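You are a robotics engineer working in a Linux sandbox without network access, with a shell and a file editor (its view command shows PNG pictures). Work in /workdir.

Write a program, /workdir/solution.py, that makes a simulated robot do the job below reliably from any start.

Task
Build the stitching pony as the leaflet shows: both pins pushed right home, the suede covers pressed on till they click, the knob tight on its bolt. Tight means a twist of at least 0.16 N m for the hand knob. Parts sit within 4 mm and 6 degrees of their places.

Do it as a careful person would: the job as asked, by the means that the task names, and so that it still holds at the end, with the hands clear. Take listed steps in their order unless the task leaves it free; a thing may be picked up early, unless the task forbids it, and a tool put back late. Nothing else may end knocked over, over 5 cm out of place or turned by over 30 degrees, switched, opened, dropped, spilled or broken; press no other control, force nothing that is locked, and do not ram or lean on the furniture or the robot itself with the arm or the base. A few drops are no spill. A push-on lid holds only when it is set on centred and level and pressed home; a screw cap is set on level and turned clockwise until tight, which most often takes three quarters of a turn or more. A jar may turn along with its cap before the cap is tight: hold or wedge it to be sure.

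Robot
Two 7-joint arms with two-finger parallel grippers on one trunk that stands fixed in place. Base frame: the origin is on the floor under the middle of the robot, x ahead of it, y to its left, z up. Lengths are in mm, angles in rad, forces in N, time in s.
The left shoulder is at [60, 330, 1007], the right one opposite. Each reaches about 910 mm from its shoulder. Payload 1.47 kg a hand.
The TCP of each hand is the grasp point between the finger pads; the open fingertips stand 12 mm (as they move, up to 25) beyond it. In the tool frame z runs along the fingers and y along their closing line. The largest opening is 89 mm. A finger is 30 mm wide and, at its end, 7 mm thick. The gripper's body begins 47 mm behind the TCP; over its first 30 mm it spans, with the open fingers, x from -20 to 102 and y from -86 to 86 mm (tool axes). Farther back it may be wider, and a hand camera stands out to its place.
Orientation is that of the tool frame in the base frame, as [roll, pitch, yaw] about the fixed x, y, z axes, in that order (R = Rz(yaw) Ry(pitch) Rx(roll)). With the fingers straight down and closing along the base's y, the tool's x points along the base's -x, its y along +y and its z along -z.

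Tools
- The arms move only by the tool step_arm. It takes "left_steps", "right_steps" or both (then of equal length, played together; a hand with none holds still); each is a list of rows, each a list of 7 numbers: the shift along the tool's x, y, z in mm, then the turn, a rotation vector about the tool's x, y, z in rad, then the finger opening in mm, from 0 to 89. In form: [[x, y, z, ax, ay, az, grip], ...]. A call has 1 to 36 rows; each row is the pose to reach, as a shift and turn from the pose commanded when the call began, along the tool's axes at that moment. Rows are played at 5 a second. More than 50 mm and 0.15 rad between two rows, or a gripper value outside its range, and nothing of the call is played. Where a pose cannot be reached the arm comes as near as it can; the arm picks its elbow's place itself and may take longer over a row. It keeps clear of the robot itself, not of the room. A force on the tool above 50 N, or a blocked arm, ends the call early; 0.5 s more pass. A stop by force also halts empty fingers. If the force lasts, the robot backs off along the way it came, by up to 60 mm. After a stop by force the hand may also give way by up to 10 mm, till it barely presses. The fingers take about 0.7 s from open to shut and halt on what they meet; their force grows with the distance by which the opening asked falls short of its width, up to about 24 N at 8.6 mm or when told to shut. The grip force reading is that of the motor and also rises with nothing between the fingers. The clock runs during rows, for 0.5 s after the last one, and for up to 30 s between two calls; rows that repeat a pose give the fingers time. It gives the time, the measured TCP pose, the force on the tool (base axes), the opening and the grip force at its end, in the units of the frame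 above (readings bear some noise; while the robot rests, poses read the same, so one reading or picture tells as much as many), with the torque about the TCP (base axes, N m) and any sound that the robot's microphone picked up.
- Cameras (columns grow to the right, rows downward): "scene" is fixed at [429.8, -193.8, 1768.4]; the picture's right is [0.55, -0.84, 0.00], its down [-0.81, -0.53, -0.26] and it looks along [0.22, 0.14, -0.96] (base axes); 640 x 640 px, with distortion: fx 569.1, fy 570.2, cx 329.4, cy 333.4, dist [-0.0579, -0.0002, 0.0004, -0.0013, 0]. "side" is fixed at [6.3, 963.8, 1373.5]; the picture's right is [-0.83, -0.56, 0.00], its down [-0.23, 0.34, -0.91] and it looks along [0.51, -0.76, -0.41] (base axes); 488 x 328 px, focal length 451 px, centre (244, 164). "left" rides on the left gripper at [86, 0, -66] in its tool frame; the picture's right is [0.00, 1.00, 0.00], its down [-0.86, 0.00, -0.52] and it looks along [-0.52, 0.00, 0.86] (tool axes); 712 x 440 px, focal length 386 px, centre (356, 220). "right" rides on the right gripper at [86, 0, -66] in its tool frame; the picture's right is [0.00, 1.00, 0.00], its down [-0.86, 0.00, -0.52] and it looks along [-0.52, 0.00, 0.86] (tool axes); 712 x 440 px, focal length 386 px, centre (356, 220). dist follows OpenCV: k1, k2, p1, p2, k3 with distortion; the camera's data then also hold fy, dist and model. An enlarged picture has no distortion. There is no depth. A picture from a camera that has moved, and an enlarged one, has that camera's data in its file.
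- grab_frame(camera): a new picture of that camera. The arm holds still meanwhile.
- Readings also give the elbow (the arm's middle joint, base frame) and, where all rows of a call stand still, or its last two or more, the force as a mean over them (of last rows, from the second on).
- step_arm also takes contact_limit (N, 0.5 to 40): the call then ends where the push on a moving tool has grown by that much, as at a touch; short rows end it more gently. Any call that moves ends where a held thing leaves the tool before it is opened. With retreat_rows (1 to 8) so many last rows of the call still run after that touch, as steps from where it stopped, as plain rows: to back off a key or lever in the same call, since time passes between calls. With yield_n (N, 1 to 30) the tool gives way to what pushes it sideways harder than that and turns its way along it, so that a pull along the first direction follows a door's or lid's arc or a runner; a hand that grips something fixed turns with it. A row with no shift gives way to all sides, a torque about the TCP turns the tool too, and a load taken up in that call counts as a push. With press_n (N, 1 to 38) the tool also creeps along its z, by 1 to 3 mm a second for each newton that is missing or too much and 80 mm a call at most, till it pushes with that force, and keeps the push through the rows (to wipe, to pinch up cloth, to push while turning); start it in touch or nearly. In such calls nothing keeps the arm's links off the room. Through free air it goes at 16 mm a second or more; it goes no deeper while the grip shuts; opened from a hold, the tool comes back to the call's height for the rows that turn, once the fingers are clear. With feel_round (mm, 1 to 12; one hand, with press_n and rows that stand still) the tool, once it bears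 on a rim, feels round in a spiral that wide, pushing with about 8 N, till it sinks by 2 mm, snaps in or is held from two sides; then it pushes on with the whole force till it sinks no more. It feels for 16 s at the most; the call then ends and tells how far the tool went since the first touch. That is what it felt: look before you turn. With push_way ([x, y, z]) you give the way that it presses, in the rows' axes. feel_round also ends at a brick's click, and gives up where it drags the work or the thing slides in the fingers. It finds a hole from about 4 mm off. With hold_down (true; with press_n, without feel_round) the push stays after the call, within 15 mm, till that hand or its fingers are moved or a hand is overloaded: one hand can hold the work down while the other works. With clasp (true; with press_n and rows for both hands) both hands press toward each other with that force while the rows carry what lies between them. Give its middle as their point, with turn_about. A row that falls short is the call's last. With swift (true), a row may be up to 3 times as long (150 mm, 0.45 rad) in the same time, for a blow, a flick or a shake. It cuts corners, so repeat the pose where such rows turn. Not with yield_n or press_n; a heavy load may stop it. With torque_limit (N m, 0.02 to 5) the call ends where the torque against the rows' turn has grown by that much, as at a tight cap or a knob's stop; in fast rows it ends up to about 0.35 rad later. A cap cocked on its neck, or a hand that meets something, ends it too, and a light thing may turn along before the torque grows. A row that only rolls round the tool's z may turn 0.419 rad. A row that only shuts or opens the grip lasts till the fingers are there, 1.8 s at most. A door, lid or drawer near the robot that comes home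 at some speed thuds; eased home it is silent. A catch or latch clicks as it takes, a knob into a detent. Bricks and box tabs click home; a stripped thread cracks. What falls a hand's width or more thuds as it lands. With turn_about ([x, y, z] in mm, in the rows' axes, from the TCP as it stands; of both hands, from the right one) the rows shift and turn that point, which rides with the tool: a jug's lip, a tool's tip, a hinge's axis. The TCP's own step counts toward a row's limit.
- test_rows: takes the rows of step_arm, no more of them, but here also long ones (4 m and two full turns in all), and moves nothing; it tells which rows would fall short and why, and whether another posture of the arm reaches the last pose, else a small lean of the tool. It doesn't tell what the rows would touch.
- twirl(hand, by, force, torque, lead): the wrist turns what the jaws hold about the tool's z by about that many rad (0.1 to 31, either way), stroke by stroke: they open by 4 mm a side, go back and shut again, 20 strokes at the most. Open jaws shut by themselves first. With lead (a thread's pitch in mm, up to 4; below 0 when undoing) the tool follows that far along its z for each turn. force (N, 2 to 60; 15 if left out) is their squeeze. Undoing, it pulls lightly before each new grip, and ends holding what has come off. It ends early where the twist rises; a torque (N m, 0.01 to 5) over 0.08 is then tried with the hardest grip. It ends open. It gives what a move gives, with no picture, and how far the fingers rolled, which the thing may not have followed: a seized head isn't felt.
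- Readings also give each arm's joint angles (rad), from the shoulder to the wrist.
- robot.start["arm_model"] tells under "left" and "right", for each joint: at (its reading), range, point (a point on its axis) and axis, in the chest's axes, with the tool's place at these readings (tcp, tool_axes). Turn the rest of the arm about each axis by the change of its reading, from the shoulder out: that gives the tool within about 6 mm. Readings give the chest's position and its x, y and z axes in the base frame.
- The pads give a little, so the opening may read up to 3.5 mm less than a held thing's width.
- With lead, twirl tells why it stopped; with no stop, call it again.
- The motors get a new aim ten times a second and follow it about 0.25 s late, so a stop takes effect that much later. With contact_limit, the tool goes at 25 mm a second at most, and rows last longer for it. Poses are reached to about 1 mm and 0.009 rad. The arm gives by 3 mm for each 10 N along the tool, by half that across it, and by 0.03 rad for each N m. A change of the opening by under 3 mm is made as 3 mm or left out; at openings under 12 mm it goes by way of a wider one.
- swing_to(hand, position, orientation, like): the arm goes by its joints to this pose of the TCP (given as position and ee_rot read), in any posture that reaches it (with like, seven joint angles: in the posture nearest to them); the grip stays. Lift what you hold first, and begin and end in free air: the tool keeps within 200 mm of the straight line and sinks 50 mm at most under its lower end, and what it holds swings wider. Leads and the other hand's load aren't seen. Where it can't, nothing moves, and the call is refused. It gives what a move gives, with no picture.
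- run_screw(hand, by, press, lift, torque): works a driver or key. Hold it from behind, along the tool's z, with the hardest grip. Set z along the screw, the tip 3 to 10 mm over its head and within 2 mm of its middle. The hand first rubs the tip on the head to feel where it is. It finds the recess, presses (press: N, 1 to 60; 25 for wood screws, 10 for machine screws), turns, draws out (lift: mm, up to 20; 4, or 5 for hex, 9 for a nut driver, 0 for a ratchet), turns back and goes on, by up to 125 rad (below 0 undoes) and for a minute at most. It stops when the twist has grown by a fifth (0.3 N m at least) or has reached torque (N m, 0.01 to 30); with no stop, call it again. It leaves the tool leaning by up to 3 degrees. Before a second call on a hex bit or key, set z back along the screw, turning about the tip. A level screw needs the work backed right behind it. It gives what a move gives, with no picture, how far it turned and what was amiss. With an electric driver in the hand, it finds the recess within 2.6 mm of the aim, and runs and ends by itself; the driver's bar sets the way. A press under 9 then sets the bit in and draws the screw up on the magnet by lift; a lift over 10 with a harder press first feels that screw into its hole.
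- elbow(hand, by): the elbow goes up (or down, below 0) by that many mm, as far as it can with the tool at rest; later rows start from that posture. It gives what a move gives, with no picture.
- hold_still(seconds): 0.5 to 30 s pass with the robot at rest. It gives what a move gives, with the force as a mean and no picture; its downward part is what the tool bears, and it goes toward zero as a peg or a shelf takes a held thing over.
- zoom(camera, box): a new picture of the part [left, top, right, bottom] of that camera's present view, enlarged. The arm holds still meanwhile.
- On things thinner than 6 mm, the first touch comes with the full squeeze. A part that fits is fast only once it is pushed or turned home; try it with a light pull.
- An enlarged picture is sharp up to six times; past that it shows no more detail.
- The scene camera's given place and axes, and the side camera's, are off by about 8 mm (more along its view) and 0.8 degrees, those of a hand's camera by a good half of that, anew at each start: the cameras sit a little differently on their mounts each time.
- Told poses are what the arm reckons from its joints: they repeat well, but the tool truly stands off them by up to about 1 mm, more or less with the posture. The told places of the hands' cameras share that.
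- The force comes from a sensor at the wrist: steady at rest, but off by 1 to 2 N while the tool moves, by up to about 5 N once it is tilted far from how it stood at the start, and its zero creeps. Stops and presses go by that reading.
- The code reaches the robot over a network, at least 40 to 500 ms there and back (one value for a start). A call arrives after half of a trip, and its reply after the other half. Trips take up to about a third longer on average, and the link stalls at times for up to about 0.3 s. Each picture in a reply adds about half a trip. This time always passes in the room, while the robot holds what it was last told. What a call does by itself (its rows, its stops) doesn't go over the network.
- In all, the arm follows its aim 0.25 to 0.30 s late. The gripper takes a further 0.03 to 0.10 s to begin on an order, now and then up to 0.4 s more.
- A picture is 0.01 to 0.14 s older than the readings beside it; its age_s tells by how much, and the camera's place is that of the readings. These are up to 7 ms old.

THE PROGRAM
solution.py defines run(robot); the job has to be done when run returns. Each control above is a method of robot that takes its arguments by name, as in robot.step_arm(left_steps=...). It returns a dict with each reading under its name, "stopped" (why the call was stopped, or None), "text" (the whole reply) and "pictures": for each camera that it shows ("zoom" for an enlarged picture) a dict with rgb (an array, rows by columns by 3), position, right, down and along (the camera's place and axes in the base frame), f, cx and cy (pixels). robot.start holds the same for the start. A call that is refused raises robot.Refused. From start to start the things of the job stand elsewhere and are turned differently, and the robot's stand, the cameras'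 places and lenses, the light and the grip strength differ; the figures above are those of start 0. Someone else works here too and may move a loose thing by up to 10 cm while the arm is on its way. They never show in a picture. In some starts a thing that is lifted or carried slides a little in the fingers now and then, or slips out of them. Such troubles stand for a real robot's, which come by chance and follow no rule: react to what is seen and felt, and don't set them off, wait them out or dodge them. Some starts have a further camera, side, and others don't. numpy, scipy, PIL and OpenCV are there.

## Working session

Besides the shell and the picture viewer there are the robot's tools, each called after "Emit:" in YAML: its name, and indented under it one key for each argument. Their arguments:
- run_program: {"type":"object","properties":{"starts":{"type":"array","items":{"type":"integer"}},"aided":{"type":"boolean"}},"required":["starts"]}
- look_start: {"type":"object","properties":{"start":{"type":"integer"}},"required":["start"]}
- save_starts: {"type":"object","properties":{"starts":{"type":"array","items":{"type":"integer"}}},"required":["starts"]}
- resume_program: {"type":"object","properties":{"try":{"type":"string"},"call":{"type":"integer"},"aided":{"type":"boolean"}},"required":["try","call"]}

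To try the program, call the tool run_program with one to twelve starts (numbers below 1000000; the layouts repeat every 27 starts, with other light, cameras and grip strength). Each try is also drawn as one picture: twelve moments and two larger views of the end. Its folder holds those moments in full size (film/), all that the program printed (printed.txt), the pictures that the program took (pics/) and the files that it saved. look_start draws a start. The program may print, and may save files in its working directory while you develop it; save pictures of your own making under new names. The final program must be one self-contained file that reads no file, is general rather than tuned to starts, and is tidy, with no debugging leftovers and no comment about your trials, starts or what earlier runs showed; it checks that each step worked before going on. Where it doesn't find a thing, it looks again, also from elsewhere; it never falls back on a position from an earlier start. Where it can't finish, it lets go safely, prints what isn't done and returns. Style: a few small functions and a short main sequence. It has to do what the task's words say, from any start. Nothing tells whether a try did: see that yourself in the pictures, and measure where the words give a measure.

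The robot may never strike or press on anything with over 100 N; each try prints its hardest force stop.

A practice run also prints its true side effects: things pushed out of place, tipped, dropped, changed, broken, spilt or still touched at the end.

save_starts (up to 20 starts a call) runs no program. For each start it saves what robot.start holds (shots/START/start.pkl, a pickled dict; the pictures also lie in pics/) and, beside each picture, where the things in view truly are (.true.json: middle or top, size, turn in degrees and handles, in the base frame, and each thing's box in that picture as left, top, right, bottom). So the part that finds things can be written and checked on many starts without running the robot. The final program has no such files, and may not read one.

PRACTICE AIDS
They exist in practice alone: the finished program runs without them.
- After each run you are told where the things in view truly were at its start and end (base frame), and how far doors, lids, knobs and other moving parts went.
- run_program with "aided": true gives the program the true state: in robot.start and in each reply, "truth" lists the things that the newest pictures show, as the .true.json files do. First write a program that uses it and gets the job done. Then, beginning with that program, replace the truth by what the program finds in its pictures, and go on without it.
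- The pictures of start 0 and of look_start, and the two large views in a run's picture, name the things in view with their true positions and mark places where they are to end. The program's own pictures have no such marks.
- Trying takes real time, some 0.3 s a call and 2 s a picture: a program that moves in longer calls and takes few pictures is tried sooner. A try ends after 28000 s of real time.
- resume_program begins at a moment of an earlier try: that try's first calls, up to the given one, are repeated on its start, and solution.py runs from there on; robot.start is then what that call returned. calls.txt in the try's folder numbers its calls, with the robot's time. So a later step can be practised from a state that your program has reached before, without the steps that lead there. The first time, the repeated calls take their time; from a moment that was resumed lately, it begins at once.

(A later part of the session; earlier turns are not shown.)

```bash
cd /workdir; ls; wc -l src/*
```

```text
dev
pics
runs
shots
solution.py
src
start0
   238 src/a_geometry.py
   101 src/b_parts.py
   156 src/c_vision.py
   239 src/d_find.py
    84 src/e_kinematics.py
   307 src/f_arms.py
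   126 src/g_grasps.py
   161 src/h_look.py
   218 src/i_seats.py
   147 src/j_hands.py
   185 src/k_fitting.py
   143 src/z_main.py
  2105 total
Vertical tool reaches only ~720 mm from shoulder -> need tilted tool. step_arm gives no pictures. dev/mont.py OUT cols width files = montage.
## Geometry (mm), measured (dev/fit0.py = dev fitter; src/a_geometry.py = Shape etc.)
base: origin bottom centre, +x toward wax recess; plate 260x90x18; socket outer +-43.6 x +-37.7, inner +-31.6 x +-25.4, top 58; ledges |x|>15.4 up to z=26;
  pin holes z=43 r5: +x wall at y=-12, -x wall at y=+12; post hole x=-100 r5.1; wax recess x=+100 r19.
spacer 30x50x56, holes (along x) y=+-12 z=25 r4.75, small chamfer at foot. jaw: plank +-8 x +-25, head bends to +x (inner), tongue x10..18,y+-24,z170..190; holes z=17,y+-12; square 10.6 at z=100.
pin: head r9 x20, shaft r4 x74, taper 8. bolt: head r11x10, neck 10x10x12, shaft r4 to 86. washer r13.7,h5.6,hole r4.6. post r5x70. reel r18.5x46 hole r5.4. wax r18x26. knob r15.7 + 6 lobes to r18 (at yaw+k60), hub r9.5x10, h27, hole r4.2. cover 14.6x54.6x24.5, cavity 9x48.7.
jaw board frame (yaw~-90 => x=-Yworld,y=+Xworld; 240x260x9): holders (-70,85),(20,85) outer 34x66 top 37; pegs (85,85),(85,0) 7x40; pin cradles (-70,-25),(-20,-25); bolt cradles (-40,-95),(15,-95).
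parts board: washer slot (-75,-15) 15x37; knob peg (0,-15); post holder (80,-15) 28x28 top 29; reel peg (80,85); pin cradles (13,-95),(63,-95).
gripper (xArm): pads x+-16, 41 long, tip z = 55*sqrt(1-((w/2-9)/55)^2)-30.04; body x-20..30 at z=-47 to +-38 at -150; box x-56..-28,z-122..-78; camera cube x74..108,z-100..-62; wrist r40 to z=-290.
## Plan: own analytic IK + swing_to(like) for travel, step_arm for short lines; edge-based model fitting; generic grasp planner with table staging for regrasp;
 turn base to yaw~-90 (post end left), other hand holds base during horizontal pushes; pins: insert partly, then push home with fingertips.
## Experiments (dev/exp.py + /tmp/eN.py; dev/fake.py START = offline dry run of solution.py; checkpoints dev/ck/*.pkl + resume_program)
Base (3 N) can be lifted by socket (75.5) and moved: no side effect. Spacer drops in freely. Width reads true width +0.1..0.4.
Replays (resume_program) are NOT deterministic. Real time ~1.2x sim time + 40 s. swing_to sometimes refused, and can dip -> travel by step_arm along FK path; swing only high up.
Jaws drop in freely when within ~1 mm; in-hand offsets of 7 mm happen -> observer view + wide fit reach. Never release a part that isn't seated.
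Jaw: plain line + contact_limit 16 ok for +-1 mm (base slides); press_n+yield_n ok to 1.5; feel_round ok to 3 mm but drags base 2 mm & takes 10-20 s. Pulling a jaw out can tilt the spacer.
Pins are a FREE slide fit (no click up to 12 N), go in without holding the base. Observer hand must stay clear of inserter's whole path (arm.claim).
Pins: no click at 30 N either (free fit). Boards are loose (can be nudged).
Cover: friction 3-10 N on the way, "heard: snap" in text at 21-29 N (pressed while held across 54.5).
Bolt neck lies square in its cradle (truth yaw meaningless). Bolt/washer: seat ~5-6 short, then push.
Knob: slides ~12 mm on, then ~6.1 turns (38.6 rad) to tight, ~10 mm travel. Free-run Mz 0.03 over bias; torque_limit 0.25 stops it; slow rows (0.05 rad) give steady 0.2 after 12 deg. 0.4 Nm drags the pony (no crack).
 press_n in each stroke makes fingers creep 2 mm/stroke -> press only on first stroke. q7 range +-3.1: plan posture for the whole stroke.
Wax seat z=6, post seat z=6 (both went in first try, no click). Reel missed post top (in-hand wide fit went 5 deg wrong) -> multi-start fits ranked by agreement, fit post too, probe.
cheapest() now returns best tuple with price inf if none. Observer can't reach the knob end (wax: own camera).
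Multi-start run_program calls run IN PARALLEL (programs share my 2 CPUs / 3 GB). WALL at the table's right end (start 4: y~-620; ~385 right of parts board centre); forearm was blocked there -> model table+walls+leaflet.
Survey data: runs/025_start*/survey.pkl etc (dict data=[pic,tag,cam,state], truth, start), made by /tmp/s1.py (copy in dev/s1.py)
Table axis-aligned, 1350x800; right wall y = (mid between boards) - 675 +-15 (worst -620); leaflet = A-frame 420 wide, foot x 750-920, yaw +-15.
```

```bash
cd /workdir; cat src/a_geometry.py src/b_parts.py
```

```text
import collections
import contextlib
import functools
import itertools

import cv2
import numpy as np
from scipy.linalg import block_diag
from scipy.sparse.csgraph import dijkstra
from scipy.spatial import ConvexHull
from scipy.spatial.distance import cdist
from scipy.spatial.transform import Rotation

# ---------------------------------------------------------------- geometry

X, Y, Z = np.eye(3)
rad = np.radians
norm = np.linalg.norm


def unit(v):
    v = np.asarray(v, float)
    return v / np.maximum(norm(v, axis=-1, keepdims=True), 1e-12)


def pose(R=np.eye(3), p=(0, 0, 0)):
    T = np.eye(4)
    T[:3, :3], T[:3, 3] = R, p
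    return T


def shift(*p):
    return pose(p=np.ravel(p))


def turn(vector, about=(0, 0, 0)):
    R = Rotation.from_rotvec(vector).as_matrix()
    return pose(R, about - R @ about)


def inv(T):
    return pose(T[:3, :3].T, -T[:3, :3].T @ T[:3, 3])


def apply(T, points):
    return np.asarray(points) @ T[:3, :3].T + T[:3, 3]


def rotvec(T):
    return Rotation.from_matrix(T[:3, :3]).as_rotvec()


def frame(z, x, p=(0, 0, 0)):
    """The pose at p with this z axis and its x axis as near to x as can be."""
    z = unit(z)
    y = unit(np.cross(z, np.asarray(x) + [1e-7, 2e-7, 3e-7]))
    return pose(np.c_[np.cross(y, z), y, z], p)


def blend(A, B, share):
    D = inv(A) @ B
    return A @ pose(turn(rotvec(D) * share)[:3, :3], D[:3, 3] * share)


def box(xs, ys, zs):
    return np.array(list(itertools.product(xs, ys, zs)), float)


def ring(radius, z, sides=24):
    a = np.arange(sides) * 2 * np.pi / sides
    return np.c_[radius * np.cos(a), radius * np.sin(a), np.full(sides, z)]


def lathe(*profile):
    return np.vstack([ring(radius, z) for radius, z in profile])


def prism(profile, half):
    return np.array([(x, y, z) for x, z in profile for y in (-half, half)], float)


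def mark(loop, normal, at):
    """The outline of a hole in the face with this normal."""
    return apply(frame(normal, Y, at), loop), np.asarray(normal, float)


def oblong(a, b):
    return np.array([(-a, -b, 0), (a, -b, 0), (a, b, 0), (-a, b, 0)], float)


class Shape:
    """A union of convex solids, with marks (outlines of holes) on their faces."""

    def __init__(self, solids, marks=(), step=3.0):
        self.hulls = [ConvexHull(s) for s in solids]
        self.planes = [np.unique(h.equations.round(5), axis=0) for h in self.hulls]
        self.corners = np.vstack(solids)
        self.low, self.high = self.corners.min(0), self.corners.max(0)
        self.middle, self.radius = (self.low + self.high) / 2, norm(self.high - self.low) / 2
        self.marks, self.step = marks, step

    def edges(self):
        """Rows of point, tangent, the normals on both sides, and how squarely both must face the eye for the edge to show."""
        lines = [line for hull in self.hulls for line in self._hull_lines(hull)]
        edges = self._real(self._sample(lines, self.step))
        lines = [(a, b, n, n, 0.3) for loop, n in self.marks for a, b in zip(loop, np.roll(loop, 1, 0))]
        return np.vstack([edges, self._sample(lines, self.step)]) if lines else edges

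    def skin(self):
        """Points spread over the surface."""
        step = max(self.step, 4.0)
        skin = np.vstack([h.points[h.vertices] for h in self.hulls] + [self._skin(h, step) for h in self.hulls])
        skin = skin[self.distance(skin) > -0.3]
        return skin[np.sort(np.unique((skin / step).round(), axis=0, return_index=True)[1])]

    @functools.cache
    def spread(self, step):
        """Points on the surface, about this far apart."""
        return self.skin[np.unique((self.skin / step).round(), axis=0, return_index=True)[1]]

    @staticmethod
    def _hull_lines(hull):
        for i, others in enumerate(hull.neighbors):
            for k, j in enumerate(others):
                n, m = hull.equations[i, :3], hull.equations[j, :3]
                if j > i and n @ m < 0.9999:
                    yield (*hull.points[np.delete(hull.simplices[i], k)], n, m, 0.12 if n @ m < 0.9 else 1)

    @staticmethod
    def _sample(lines, step):
        rows = []
        for a, b, n, m, facing in lines:
            count = max(1, round(norm(b - a) / step))
            rows += [np.r_[a + (b - a) * (k + 0.5) / count, unit(b - a), n, m, facing] for k in range(count)]
        return np.array(rows)

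    def _real(self, edges):
        """Leave out the seams where two solids meet flush."""
        p, n, m = edges[:, :3], edges[:, 6:9], edges[:, 9:12]
        cos = (n * m).sum(1, keepdims=True)
        shut_n = self.distance(p + 0.1 * n - 0.3 * unit(m - cos * n)) < 0
        shut_m = self.distance(p + 0.1 * m - 0.3 * unit(n - cos * m)) < 0
        hollow = self.distance(p + 0.3 * unit(n + m)) < 0
        return edges[~(shut_n | shut_m) | (hollow & (shut_n != shut_m))]

    @staticmethod
    def _skin(hull, step):
        points = []
        for a, b, c in hull.points[hull.simplices]:
            n = int(max(norm(b - a), norm(c - a), norm(c - b)) / step) + 1
            u, v = np.triu_indices(n + 1)
            points.append(a + np.outer(u / n, b - a) + np.outer(1 - v / n, c - a))
        return np.vstack(points)

    def distance(self, points):
        """A lower bound on the distance from the shape, below zero inside it."""
        return np.min([(planes[:, :3] @ points.T + planes[:, 3:]).max(0) for planes in self.planes], axis=0)

    def hides(self, points, eye, margin=-0.25):
        """Whether the shape, grown by the margin, lies between each point and the eye."""
        hidden = np.zeros(len(points), bool)
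        for planes in self.planes:
            a = planes[:, :3] @ points.T + planes[:, 3:] - margin
            b = (planes[:, :3] @ eye + planes[:, 3] - margin)[:, None]
            t = a / np.where(np.abs(a - b) < 1e-9, 1e-9, a - b)
            enter = np.where((a > 0) & (b <= 0), t, 0).max(0)
            leave = np.where((a <= 0) & (b > 0), t, 1).min(0)
            hidden |= (enter < leave) & ~((a > 0) & (b > 0)).any(0)
        return hidden

    def outline(self, eye):
        """The edge samples that show from the eye."""
        e = self.edges
        sight = unit(eye - e[:, :3])
        a, b = (sight * e[:, 6:9]).sum(1), (sight * e[:, 9:12]).sum(1)
        e = e[((a > 0) != (b > 0)) | (np.minimum(a, b) > e[:, 12])]
        return e[~self.hides(e[:, :3], eye)]


class Balls:
    """A union of spheres, to stand for an arm."""

    def __init__(self, centres, radii):
        self.centres, self.radii = centres, radii
        self.low, self.high = (centres - radii[:, None]).min(0), (centres + radii[:, None]).max(0)
        self.middle, self.radius = (self.low + self.high) / 2, norm(self.high - self.low) / 2

    def distance(self, points):
        return (cdist(self.centres, points) - self.radii[:, None]).min(0)

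    def hides(self, points, eye, margin=0.0):
        sight, offset = points - eye, self.centres - eye
        along = offset @ unit(sight).T
        aside = (offset**2).sum(1)[:, None] - along**2
        return ((aside < (self.radii[:, None] + margin) ** 2) & (along > 0) & (along < norm(sight, axis=1))).any(0)


class Thing:
    """A shape at a pose. A built part has its place on the base, a missing one isn't sure, one that has clicked or is threaded on is fast."""

    def __init__(self, kind, T, shape=None):
        self.kind, self.T, self.shape = kind, T, shape or SHAPES[kind]
        self.place, self.sure, self.fast = None, True, False

    @property
    def middle(self):
        return apply(self.T, self.shape.middle)

    def at(self, T):
        return Thing(self.kind, T, self.shape)

    def hides(self, points, eye, margin):
        back = inv(self.T)
        return self.shape.hides(apply(back, points), apply(back, eye), margin)


def gap(points, things, cap=30.0, table=True):
    """How far the points are from the things and the table, up to the cap."""
    flat = points.reshape(-1, 3)
    gaps = np.minimum(flat[:, 2] - TABLE if table else np.full(len(flat), cap), cap)
    low, high = flat.min(0), flat.max(0)
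    for thing in things:
        shape, middle = thing.shape, thing.middle
        if norm(np.clip(middle, low, high) - middle) < shape.radius + cap:
            local = (flat - thing.T[:3, 3]) @ thing.T[:3, :3]
            inside = np.abs(local - shape.middle) < (shape.high - shape.low) / 2 + cap
            near = np.flatnonzero(inside[:, 0] & inside[:, 1] & inside[:, 2])
            if len(near):
                gaps[near] = np.minimum(gaps[near], shape.distance(local[near]))
    return gaps.reshape(points.shape[:-1])


def carry(poses, points):
    """The points at each of the poses."""
    poses = np.asarray(poses)
    return points @ np.swapaxes(poses[..., :3, :3], -1, -2) + poses[..., None, :3, 3]


# ---------------------------------------------------------------- the parts and the gripper (mm)

TABLE = 740.0
SIDES = (1, -1)


def block(x, y, dx, dy, top, foot=9):
    return box((x - dx / 2, x + dx / 2), (y - dy / 2, y + dy / 2), (foot, top))


def walls(x, y, outer, inner, top, foot=9):
    (a, b), (c, d) = outer, inner
    return [block(x, y + s * (b + d) / 4, a, (b - d) / 2, top, foot) for s in SIDES] + [
        block(x + s * (a + c) / 4, y, (a - c) / 2, d, top, foot) for s in SIDES]


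def cradle(x, y, slot, floor):
    return [block(x, y, 8, slot + 8, floor)] + [block(x, y + s * (slot / 2 + 2), 8, 4, floor + 6, floor) for s in SIDES]


def bores(radius, x, y, z):
    return [mark(ring(radius, 0, 12), s * X, (s * x, k * y, z)) for s in SIDES for k in SIDES]


SHAPES = {
    "base": Shape(
        [block(0, 0, 260, 90, 18, 0), *walls(0, 0, (87.1, 75.5), (63.3, 50.7), 57.9, 18)]
        + [block(s * 23.55, 0, 16.2, 50.7, 25.8, 18) for s in SIDES],
        [mark(ring(5.1, 0, 12), Z, (-100, 0, 18)), mark(ring(19, 0), Z, (100, 0, 18))]
        + [mark(ring(5, 0, 12), s * k * X, (s * x, -12 * s, 43)) for s in SIDES for k, x in ((1, 43.55), (-1, 31.65))]),
    "spacer": Shape([np.r_[block(0, 0, 30, 50, 56, 4), block(0, 0, 28, 48, 0, 0)]], bores(4.8, 15, 12, 25)),
    "jaw": Shape(
        [np.r_[block(0, 0, 16, 50, 130, 4), block(0, 0, 13.4, 47.4, 0, 0)],
         prism([(-8, 130), (8, 130), (22, 164), (22, 170), (6, 170), (-8, 146)], 25),
         np.r_[block(14, 0, 8, 48, 188.5, 170), block(14, 0, 5, 46, 190, 190)]],
        bores(4.8, 8, 12, 17) + [mark(oblong(5.3, 5.3), s * X, (s * 8, 0, 100)) for s in SIDES]),
    "pin": Shape([lathe((8, -20), (9, -19), (9, 0)), lathe((4, 0), (4, 66.5), (1.8, 74))], step=2),
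    "cover": Shape([block(0, 0, 14.5, 54.5, 24.4, 0)],
                   [mark(oblong(24.4, 4.5), -Z, 0 * Z)] + [mark([26 * X, -26 * X], s * X, (s * 7.25, 0, 21.3)) for s in SIDES], step=2),
    "bolt": Shape([lathe((4, -11.5), (8, -10), (11, -8), (11, 0)), block(0, 0, 10.1, 10.1, 12, 0), lathe((4, 12), (4, 83), (2.9, 84.2))], step=2),
    "washer": Shape([lathe((13.7, -2.8), (13.7, 2.8))], [mark(ring(4.6, 0), s * Z, s * 2.8 * Z) for s in SIDES], step=2),
    "knob": Shape(
        [lathe((9.5, 0), (9.5, 10)), lathe((15.7, 10), (15.7, 27))]
        + [np.r_[ring(4, 10.1, 16), ring(4, 26.9, 16)] + p for p in ring(14, 0, 6)],
        [mark(ring(4.2, 0), Z, 27 * Z), mark(ring(4.2, 0), -Z, 0 * Z)], step=2),
    "post": Shape([lathe((4.2, 0), (5, 0.8), (5, 69.2), (4.2, 70))], step=2),
    "wax": Shape([lathe((17.5, 0), (17.9, 1), (17.9, 24), (16, 26))], step=2),
    "reel": Shape([lathe((16.8, 0), (18.5, 2.7), (18.5, 43.3), (16.8, 46))],
                  [mark(ring(r, 0), s * Z, (23 + 23 * s) * Z) for r in (5.4, 9.2) for s in SIDES], step=2),
    "jaw board": Shape(
        [block(0, 0, 240, 260, 9, 0), *walls(-70, 85, (34, 68), (18, 52), 37), *walls(20, 85, (34, 68), (18, 52), 37),
         block(85, 85, 7, 40, 19), block(85, 0, 7, 40, 19), *cradle(-70, -25, 9, 20), *cradle(-20, -25, 9, 20),
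         *cradle(-40, -95, 12, 19), *cradle(15, -95, 9, 20)], step=5),
    "parts board": Shape(
        [block(0, 0, 240, 260, 9, 0), *walls(-75, -15, (15, 37), (7, 29), 16), block(0, -15, 7, 7, 15),
         block(80, -15, 28, 28, 29), block(80, 85, 8, 8, 15), *cradle(13, -95, 9, 20), *cradle(63, -95, 9, 20)], step=5),
    "board": Shape([block(0, 0, 240, 260, 9, 0)], step=5),
    "leaflet": Shape([prism([(-141, 0), (141, 0), (0, 268)], 210)], step=12),
    "trunk": Shape([box((-200, 120), (-150, 150), (0, 1150))], step=500),
    "wall": Shape([box((-500, 1500), (-300, 0), (0, 2000))], step=500),
}


def fingertip(width):
    """How far the fingertips stand beyond the TCP: they swing forward as they shut."""
    return np.sqrt(55**2 - (width / 2 - 9) ** 2) - 30.2


@functools.cache
def fingers(width):
    tip, y, solids = fingertip(width), width / 2, []
    for s in SIDES:
        solids += [np.vstack([box((-x, x), (s * y, s * (y + 6)), (tip - z,)) for x, z in ((11.5, 0), (14.5, 1.5), (16, 5), (16, 41))]),
                   box((-8.5, 8.5), (s * (y + 6), s * (y + 11)), (tip - 41, tip - 6)),
                   box((-14, 14), (s * (y + 3), s * (y + 20)), (tip - 56, tip - 37))]
    return Shape(solids)


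@functools.cache
def palm(width):
    tip, y = fingertip(width), width / 2
    links = [np.r_[box((-14, 14), (s * (y + 3), s * (y + 34)), (tip - 68, tip - 52)),
                   box((-9, 9), (s * 15, s * (y + 41)), (-97, -78))] for s in SIDES]
    body = np.r_[box((-20, 30), (-40, 40), (-47,)), box((-26, 32), (-52, 52), (-80,)), ring(41, -150, 12)]
    camera = prism([(73, -72), (96, -59), (109, -84), (85, -100)], 15)
    strut = prism([(33, -115), (33, -128), (86, -94), (80, -85)], 6)
    wrist = np.r_[ring(41, -150, 12), ring(41, -200, 12)]
    return Shape([*links, body, camera, strut, wrist, box((-57, -28), (-18, 18), (-122, -78))], step=10)


@functools.cache
def hand_points(width, step):
    return np.r_[fingers(width).spread(step), palm(width).spread(1.6 * step + 4)]


@functools.cache
def fingertips(width):
    points = fingers(width).spread(5)
    return points[points[:, 2] > fingertip(width) - 4]
```

```bash
cd /workdir; cat src/c_vision.py src/d_find.py
```

```text
# ---------------------------------------------------------------- fitting shapes to pictures

def lens():
    return Thing("lens", np.eye(4), Balls(np.zeros((1, 3)), np.zeros(1)))


class View:
    """A picture without distortion. Its lens is a Thing whose pose corrects the camera's told place."""

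    def __init__(self, picture, lens, blockers=()):
        self.f, self.lens, self.blockers = picture["f"], lens, list(blockers)
        self.centre, self.colours = np.array([picture["cx"], picture["cy"]]) - 0.5, {}
        axes = np.c_[picture["right"], picture["down"], picture["along"]]
        self.told = pose(Rotation.from_matrix(axes).as_matrix(), picture["position"])
        self.levels = [cv2.GaussianBlur(np.array(picture["rgb"], np.uint8), (0, 0), 0.7)]
        for _ in range(3):
            self.levels.append(cv2.pyrDown(self.levels[-1]))

    @property
    def T(self):
        return self.told @ self.lens.T

    @property
    def eye(self):
        return self.T[:3, 3]

    def loosen(self):
        """Give this view a lens of its own, for the arm's error in this posture."""
        self.lens = Thing("own lens", self.lens.T, self.lens.shape)

    def project(self, points):
        local = apply(inv(self.T), points)
        return self.f * local[..., :2] / np.maximum(local[..., 2:], 1) + self.centre, local[..., 2]

    def covers(self, pixels, border=0):
        height, width = self.levels[0].shape[:2]
        u, v = pixels[..., 0], pixels[..., 1]
        return (u > border) & (v > border) & (u < width - 1 - border) & (v < height - 1 - border)


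def in_sight(points, eye, things, margin=1.0):
    """Which points no thing hides from the eye."""
    seen, centre = np.ones(len(points), bool), points.mean(0)
    spread, sight = norm(points - centre, axis=1).max(), centre - eye
    for thing in things:
        nearest = eye + sight * np.clip((thing.middle - eye) @ sight / (sight @ sight), 0, 1)
        if norm(thing.middle - nearest) < thing.shape.radius + spread + margin:
            seen &= ~thing.hides(points, eye, margin)
    return seen


def edge_offsets(view, pixels, tangents, reach):
    """How far (px) across each pixel's tangent the likeliest edge lies, and how sure that is."""
    level = int(np.clip(np.log2(reach / 6), 0, 3))
    scale, normals = 2**level, tangents[:, ::-1] * [1, -1]
    count = int(2 * reach / scale) + 3
    steps = np.arange(-count, count + 1) / 2
    lines = pixels[:, None] / scale + steps[:, None] * normals[:, None]
    profile = np.mean([cv2.remap(view.levels[level], (lines + k * tangents[:, None]).astype(np.float32), None,
                                 cv2.INTER_CUBIC, borderMode=cv2.BORDER_REPLICATE) for k in (-1.5, 0, 1.5)], axis=0)
    slope = norm((profile[:, 2:] - profile[:, :-2]) / (profile.mean(1, keepdims=True) + 25), axis=2)
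    before, here, after, steps = slope[:, :-2], slope[:, 1:-1], slope[:, 2:], steps[2:-2]
    merit = ((here >= after) & (here > before)) * np.sqrt(here) * np.exp(-(steps * scale / reach) ** 2)
    best = np.arange(len(pixels)), merit.argmax(1)
    a, b, c = before[best], here[best], after[best]
    offsets = steps[best[1]] + np.clip((a - c) / np.minimum(a - 2 * b + c, -1e-6), -1, 1) / 4
    return offsets * scale, np.clip((b - 0.02) / 0.06, 0, 1) * (merit[best] > 0)


def match_edges(view, thing, reach, others):
    """For the thing's edges in sight: point, direction across, offset (mm), sureness and pixel size (mm)."""
    pixel, depth = view.project(thing.middle)
    if depth < 20 or not view.covers(pixel, -view.f * thing.shape.radius / depth):
        return None
    edges = thing.shape.outline(apply(inv(thing.T), view.eye))
    points = apply(thing.T, edges[:, :3])
    pixels, depth = view.project(points)
    keep = view.covers(pixels, 4) & (depth > 20)
    if keep.sum() > 2:
        keep &= in_sight(points, view.eye, [other for other in (*others, *view.blockers) if other is not thing])
    if keep.sum() < 3:
        return None
    points, pixels, size = points[keep], pixels[keep], depth[keep] / view.f
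    tangents = unit(view.project(points + 0.1 * edges[keep, 3:6] @ thing.T[:3, :3].T)[0] - pixels)
    offsets, sure = edge_offsets(view, pixels, tangents, max(2.5, reach / np.median(size)))
    normals = tangents[:, ::-1] * [1, -1]
    across = np.c_[normals, -((pixels - view.centre) * normals).sum(1) / view.f] @ view.T[:3, :3].T
    return points, across, offsets * size, sure, size


def trust(turns, shifts, T=np.eye(4), lever=(0, 0, 0)):
    """The weight of a pose known to these standard deviations along the axes of T, at this lever from the thing's middle."""
    A = np.kron(np.eye(2), T[:3, :3].T)
    A[3:, :3] = T[:3, :3].T @ np.cross(np.eye(3), lever).T
    return A.T @ np.diag(np.r_[np.ones(3) * turns, np.ones(3) * shifts] ** -2.0) @ A


def moved(thing, start):
    return np.r_[rotvec(thing.T @ inv(start.T)), thing.middle - start.middle]


LOOSE = trust(0.15, 10)
LEVEL = trust((0.001, 0.001, 0.2), (10, 10, 0.7))
MOUNT = trust(0.015, 8)
DRIFT = trust(0.003, 1.5)
FINE = (4, 2.5, 1.5, 1.2)


def fit(free, views, reaches, others=()):
    """Move the free things and lenses, given with their trust, until their edges lie on the pictures' edges."""
    slots = {thing: slice(6 * k, 6 * k + 6) for k, thing in enumerate(free)}
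    starts, prior = {thing: thing.at(thing.T) for thing in free}, block_diag(*free.values())
    bodies = [thing for thing in free if "lens" not in thing.kind]
    for reach in reaches:
        rows = [np.zeros((1, len(prior) + 2))]
        for view, thing in itertools.product(views, bodies):
            if found := match_edges(view, thing, reach, [*others, *bodies]):
                points, across, offsets, sure, size = found
                row, R = np.zeros((len(points), len(prior))), view.told[:3, :3]
                row[:, slots[thing]] = np.c_[np.cross(points - thing.middle, across), across]
                if view.lens in free:
                    row[:, slots[view.lens]] = -np.c_[np.cross(points - view.eye, across) @ R, across @ R]
                rows.append(np.c_[row, offsets, 0.1 * sure / (0.2**2 + size**2)])
        rows = np.vstack(rows)
        J, offsets, weights = rows[:, :-2], rows[:, -2], rows[:, -1]
        pull, step = prior @ np.concatenate([moved(*pair) for pair in starts.items()]), np.zeros(len(prior))
        for share in (1, 0.6, 0.4, 0.25, 0.25):
            JW = J.T * (weights / (1 + ((offsets - J @ step) / (reach * share)) ** 2) ** 2)
            step = np.linalg.solve(JW @ J + prior, JW @ offsets - pull)
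        for thing, slot in slots.items():
            thing.T = shift(step[slot][3:]) @ turn(step[slot][:3], thing.middle) @ thing.T


def confirmed(thing, views, others):
    """For each of the thing's edge samples in sight, how well the pictures confirm it, from 0 to 1."""
    marks = [np.zeros(5)]
    for view in views:
        if found := match_edges(view, thing, 1.2, others):
            _, _, offsets, sure, size = found
            marks.append(sure * np.exp(-((offsets / (0.6 + size)) ** 2)))
    return np.concatenate(marks)


Match = collections.namedtuple("Match", "thing share evidence")


def best_fit(guesses, views, weight, reaches, others, expected=None, lead=0):
    """Fit each guess at a thing. Gives the one with the most evidence; the first guess has the given lead."""
    matches = []
    for guess in guesses:
        fit({guess: weight}, views, reaches, others)
        marks, surprise = confirmed(guess, views, others), moved(guess, expected or guess)
        matches.append(Match(guess, marks.mean(), (marks - 0.45).sum() - min(surprise @ weight @ surprise, 15)))
    return max(matches, key=lambda match: match.evidence + lead * (match is matches[0]))


# ---------------------------------------------------------------- finding things

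# Colours from shade to light, as log(red/green), log(green/blue) and log(green), all relative to the table's grey.
WOOD, BRASS = ((0.35, 0.55, -0.7), (0.19, 0.22, 0.35)), ((0.45, 1.28, -0.4), (0.32, 0.55, -0.33))
PALE = ((0.16, 0.28, 0.18), (0.12, 0.15, 0.45))
COLOURS = {
    "table": ((0, 0, -0.5), (0, 0, 0.15)), "leaflet": ((0.08, 0.1, 0.2), (0.06, 0.05, 0.7)), "board": PALE, "jaw board": PALE, "parts board": PALE,
    "base": ((0.42, 0.35, -1.3), (0.16, 0, -0.05)), "spacer": WOOD, "jaw": WOOD, "pin": ((1.07, 0.21, -1.09), (0.6, -0.02, -0.37)),
    "cover": ((0.76, 1.06, -1.28), (0.6, 0.58, -0.24)), "bolt": ((0.12, 0.2, -0.62), (0.01, -0.04, 0.41)), "washer": BRASS,
    "knob": ((0.18, 0.29, -1.15), (0.01, -0.1, -0.47)), "post": BRASS, "wax": ((0.43, 1.12, -0.48), (0.24, 0.62, 0.41)),
    "reel": ((0.22, 0.43, -0.4), (0.09, 0.13, 0.49))}

# Which of its own directions points up when a part is at rest.
RESTS = {"spacer": (Z, -Z, X, Y), "jaw": (Z, X, -X, Y, -Y), "cover": (Z, -Z, X, Y), "pin": (X, X, X, Z), "bolt": (X, X, X, Z),
         "washer": (X, Z), "knob": (Z, Z, -Z, X), "post": (Z, X), "wax": (Z, Z, X), "reel": (Z, Z, X)}
SIGHTS = unit(np.vstack([Z, -Z] + [ring(np.sin(a), np.cos(a), round(16 * np.sin(a))) for a in rad(np.arange(1, 8) * 22.5)]))


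def tint(rgb):
    r, g, b = np.moveaxis(np.log(rgb + np.float32(6)), -1, 0)
    return np.stack([r - g, g - b, g], -1)


def set_grey(views):
    """Tell the views' lens how the table's top looks through it: it is the bluest thing there."""
    grid, found = box(np.arange(500, 900, 12), np.arange(-500, 500, 12), (TABLE,)), []
    for view in views:
        pixels, depth = view.project(grid)
        u, v = pixels[view.covers(pixels) & (depth > 0)].astype(int).T
        found.append(tint(view.levels[0][v, u]))
    found = np.vstack(found)
    warmth = found[:, :2].sum(1)
    views[0].lens.grey = np.median(found[warmth < np.percentile(warmth, 10) + 0.06], axis=0)


def colour_map(view, kind):
    """How likely each pixel of the half-size picture shows this kind of thing."""
    if not view.colours:
        scale = np.array([0.03, 0.06, 0.2], np.float32)
        tints = (tint(view.levels[1]) - view.lens.grey.astype(np.float32)) / scale
        for colour in set(COLOURS.values()):
            a, b = np.array(colour, np.float32) / scale
            along = np.clip((tints - a) @ (b - a) / ((b - a) @ (b - a)), 0, 1)[..., None]
            view.colours[colour] = (1 + ((tints - a - along * (b - a)) ** 2).sum(-1) / 4) ** -3
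        total = sum(view.colours.values()) + 0.01
        view.colours = {colour: (255 * odds / total).astype(np.uint8) for colour, odds in view.colours.items()}
    return view.colours[COLOURS[kind]]


def grain(image):
    """The picture's edges as vectors of twice their gradient's angle, at most 1 long."""
    gx, gy = (cv2.Sobel(image, cv2.CV_32F, k, 1 - k) / (8 * (image + np.float32(25))) for k in (1, 0))
    edges = np.dstack([(gx**2 - gy**2).sum(2), (2 * gx * gy).sum(2)])
    return edges / (norm(edges, axis=2, keepdims=True) + 0.06**2)


@functools.cache
def sketches(kind):
    """Per line of sight: 32 edge points, their tangents and 16 points in the coloured part, in homogeneous columns."""
    shape = SHAPES[kind]
    skin = shape.skin[shape.skin[:, 2] < 0] if kind == "pin" else shape.skin
    inner = 0.85 * skin[np.random.default_rng(0).choice(len(skin), 16)] + 0.15 * skin.mean(0)
    table = []
    for sight in SIGHTS:
        edges = shape.outline(shape.middle + 600 * sight)
        edges = edges[np.linspace(0, len(edges) - 1, 32).astype(int)]
        table.append(np.c_[np.r_[edges[:, 3:6], edges[:, :3], inner], np.arange(80) >= 32].T)
    return np.array(table, np.float32)


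def unexplained(view, known):
    """A half-size mask that is 0 where the picture shows a hand or a known thing that others don't lie on."""
    mask = np.ones(view.levels[1].shape[:2], np.float32)
    for thing in (*known, *view.blockers):
        if thing.kind in (*RESTS, "leaflet", "fingers"):
            for hull in thing.shape.hulls:
                pixels, depth = view.project(apply(thing.T, hull.points))
                if depth.min() > 10:
                    cv2.fillConvexPoly(mask, cv2.convexHull((pixels / 2).round().astype(np.int32)), 0)
    return mask


class Clues:
    """What the views show of the colour and the edges of a kind of thing, where no known thing explains it."""

    def __init__(self, kind, views, known, near):
        self.kind, self.shape, self.views, self.known = kind, SHAPES[kind], views, known
        self.sizes = [norm(view.eye - near) / view.f for view in views]
        self.masks, self.colours = [unexplained(view, known) for view in views], []
        for view, size, mask in zip(views, self.sizes, self.masks):
            colour = colour_map(view, kind) * mask / 255
            self.colours.append(mask * (colour - 0.7 * cv2.blur(colour, (int(1.3 * self.shape.radius / size),) * 2)))

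    def focus(self, blur):
        """Take the edges from pictures whose pixels are about this wide (mm)."""
        self.edges = []
        for view, size, mask in zip(self.views, self.sizes, self.masks):
            level = int(np.clip(np.log2(blur / size) + 0.5, 1, 3))
            edges = grain(view.levels[level])
            mask = cv2.resize(cv2.erode(mask, None), edges.shape[1::-1], interpolation=cv2.INTER_AREA)
            self.edges.append((2**level, np.dstack([edges * mask[..., None], mask])))

    def likeness(self, poses):
        total, count = np.zeros(len(poses)), np.ones(len(poses))
        for view, (scale, edges), colour in zip(self.views, self.edges, self.colours):
            M = (inv(view.T) @ poses)[:, :3].astype(np.float32)
            middle = M @ np.r_[self.shape.middle, 1]
            size = view.f / np.maximum(middle[:, 2:], 1)
            seen = view.covers(size * middle[:, :2] + view.centre, -0.5 * size[:, 0] * self.shape.radius) & (middle[:, 2] > 50)
            if seen.any():
                local = M[seen] @ sketches(self.kind)[(np.einsum("nij,ni->nj", M[seen, :, :3], middle[seen]) @ SIGHTS.T).argmin(1)]
                flat = local[:, :2, 32:] / np.maximum(local[:, 2:, 32:], 1)
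                du, dv = np.moveaxis(local[:, :2, :32] - flat[..., :32] * local[:, 2:, :32], 1, 0)
                u, v = np.moveaxis(np.float32(view.f) * flat + view.centre[:, None].astype(np.float32), 1, 0)
                cos, sin, shown = cv2.split(cv2.remap(edges, u[:, :32] / scale, v[:, :32] / scale, cv2.INTER_LINEAR))
                total[seen] += ((cos * (dv**2 - du**2) - 2 * sin * du * dv) / (du**2 + dv**2 + 1e-6)).mean(1)
                total[seen] += cv2.remap(colour, u[:, 32:] / 2, v[:, 32:] / 2, cv2.INTER_LINEAR).mean(1)
                count[seen] += 0.3 + 0.7 * shown.mean(1)
        return total / count

    def best(self, poses, count, apart):
        """The best poses that stay out of the known things, without those that put the shape nearly where a better one does."""
        scores = self.likeness(poses)
        order = np.argsort(-scores)[:20 * count]
        clash = (gap(carry(poses[order], sketches(self.kind)[0, :3, 64:].T), self.known, 1, False) < -0.3).mean(1)
        poses = poses[order[np.argsort(clash - scores[order])]]
        axes = poses[:, :3, :3] * (self.shape.high - self.shape.low) / 2
        marks = np.c_[carry(poses, np.array([self.shape.middle, self.shape.skin.mean(0)])).reshape(-1, 6),
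                      (axes @ np.swapaxes(axes, 1, 2)).reshape(-1, 9) / self.shape.radius / 2]
        chosen, free = [], np.ones(len(poses), bool)
        while free.any() and len(chosen) < count:
            chosen.append(free.argmax())
            free &= norm(marks - marks[chosen[-1]], axis=1) > apart
        return poses[chosen]

    def spots(self, area, count, random):
        """Random points low over the area, mostly where the views agree on the colour."""
        step = 5 if self.kind in RESTS else 15
        grid = np.stack(np.meshgrid(*(np.arange(*span, step) for span in area), TABLE + np.array([8, 20, 35])), -1)
        grid, votes, seen = grid.reshape(len(grid), -1, 3), 0, 1
        for view, colour in zip(self.views, self.colours):
            pixels = view.project(grid)[0]
            votes, seen = votes + cv2.remap(colour, (pixels / 2).astype(np.float32), None, cv2.INTER_LINEAR), seen + view.covers(pixels)
        odds = (np.maximum(votes / seen, 0).ravel() + 0.02) ** 2
        return grid.reshape(-1, 3)[random.choice(len(odds), count, p=odds / odds.sum())] + random.uniform(-step / 2, step / 2, (count, 3))


def lowest(shape, poses):
    return (poses[:, 2, :3] @ shape.corners.T).min(1) + poses[:, 2, 3]


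def rest_poses(kind):
    return np.array([inv(frame(up, X + Y + Z)) for up in RESTS.get(kind, (Z,))])


def guesses(kind, spots, random):
    """Random poses in which this kind of thing covers the spots and rests on the table or a little above it."""
    count, loose = len(spots), kind in RESTS
    spin, tilt = random.uniform(0, 2 * np.pi, (2, count)), loose * random.choice((0, 0.2), count) * random.normal(size=count)
    poses = np.tile(np.eye(4), (count, 1, 1))
    poses[:, :3, :3] = about_z(spin[0]) @ about_y(tilt) @ about_z(spin[1])
    poses = poses @ random.choice(rest_poses(kind), count)
    poses[:, :3, 3] = spots - np.einsum("nij,nj->ni", poses[:, :3, :3], random.choice(sketches(kind)[0, :3, 64:].T, count))
    poses[:, 2, 3] += TABLE - lowest(SHAPES[kind], poses) + loose * random.choice((0, 9, 9, 16), count)
    return poses


def jiggled(kind, poses, by, random):
    """For each pose itself and eleven others near it."""
    shape, poses = SHAPES[kind], np.repeat(poses, 12, axis=0)
    steps = random.normal(0, by, (len(poses), 6)) * random.choice((0, 0, 1, 2), (len(poses), 6))
    steps *= 1 if kind in RESTS else (0, 0, 1, 1, 1, 0)
    steps[::12] = 0
    middles = carry(poses, shape.middle[None])[:, 0]
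    poses[:, :3, :3] = Rotation.from_rotvec(steps[:, :3] / shape.radius).as_matrix() @ poses[:, :3, :3]
    poses[:, :3, 3] = middles + steps[:, 3:] - poses[:, :3, :3] @ shape.middle
    poses[:, 2, 3] += np.maximum(TABLE - lowest(shape, poses), 0)
    return poses


def candidates(kind, views, area, known, random):
    """A few likely poses for a thing of this kind in the area: random guesses that have climbed to where they look best."""
    clues = Clues(kind, views, known, np.r_[np.mean(area, axis=1), TABLE])
    poses = guesses(kind, clues.spots(area, 12000, random), random)
    for share, count in ((1, 120), (2, 40), (3, 12)):
        blur = clues.shape.radius**0.5 / share
        clues.focus(blur)
        poses = clues.best(poses, count, 2 * blur)
        for _ in range(10):
            tries = jiggled(kind, poses, 0.7 * blur, random)
            poses = tries[12 * np.arange(len(poses)) + clues.likeness(tries).reshape(-1, 12).argmax(1)]
    return clues.best(poses, 3, 4 * blur)


def lookalikes(thing):
    """The thing as it is, and turned or slid in the ways that leave its outline nearly the same."""
    turns = {"spacer": (X, X / 2, -X / 2), "jaw": (Z,), "cover": (X,), "knob": (X, Z / 6), "wax": (X,), "bolt": (Z / 4,),
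             "base": (Z,), "board": (Z / 2,)}.get(thing.kind, ())
    slides = (-7, 7) if thing.kind in ("jaw", "pin", "bolt", "post") else ()
    centre = thing.shape.middle * (Z if thing.kind == "jaw" else 1)
    return [thing.at(thing.T @ T) for T in [turn(np.pi * way, centre) for way in (0 * Z, *turns)] + [shift(by * Z) for by in slides]]


def coloured(thing, views, others):
    """Whether the pictures show a part's colour where it is thought to be. The post shines too much to tell."""
    points, odds = apply(thing.T, sketches(thing.kind)[0, :3, 64:].T), [np.zeros(1)]
    for view in views:
        pixels, depth = view.project(points)
        u, v = (pixels[view.covers(pixels) & (depth > 20) & in_sight(points, view.eye, [*others, *view.blockers])] / 2).astype(int).T
        odds.append(colour_map(view, thing.kind)[v, u] / 255)
    return thing.kind not in RESTS or thing.kind == "post" or np.concatenate(odds).mean() > 0.12


def refine(guesses, views, known, random):
    """The best match on or near one of the guesses at a thing."""
    kind = guesses[0].kind
    weight, reaches = LOOSE if kind in RESTS else LEVEL, np.array([1, 0.6, 0.35, 0.2]) * SHAPES[kind].radius ** 0.5
    thing = best_fit([thing for thing in guesses if coloured(thing, views, known)] or guesses, views, weight, reaches[:3], known).thing
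    thing, share, _ = match = best_fit(lookalikes(thing), views, weight, reaches[kind != "board":], known)
    if kind in RESTS and 0.4 < share and (share < 0.8 or len(views) < 3):
        poses = np.array([each.T for each in (lookalikes(thing) if len(views) < 3 else [thing])])
        match = best_fit(list(map(thing.at, jiggled(kind, poses, 4, random))), views, weight, reaches[1:], known)
    return match if coloured(match.thing, views, known) else Match(match.thing, 0, -np.inf)


SURE, CERTAIN = 0.6, 0.88


def find(kind, views, area, known, random, hints=(), searches=2):
    """The likeliest thing of this kind, from the hints or else in the area, and the share of its edges that is confirmed."""
    shape, best = hints[0].shape if hints else None, refine(hints, views, known, random) if hints else None
    for search in range(searches):
        if best and best.share > (CERTAIN if kind in RESTS and search == 0 else SURE):
            break
        match = refine([Thing(kind, T, shape) for T in candidates(kind, views, area, known, random)], views, known, random)
        best = match if not best or match.evidence > best.evidence + 2 else best
    return best.thing, best.share
```

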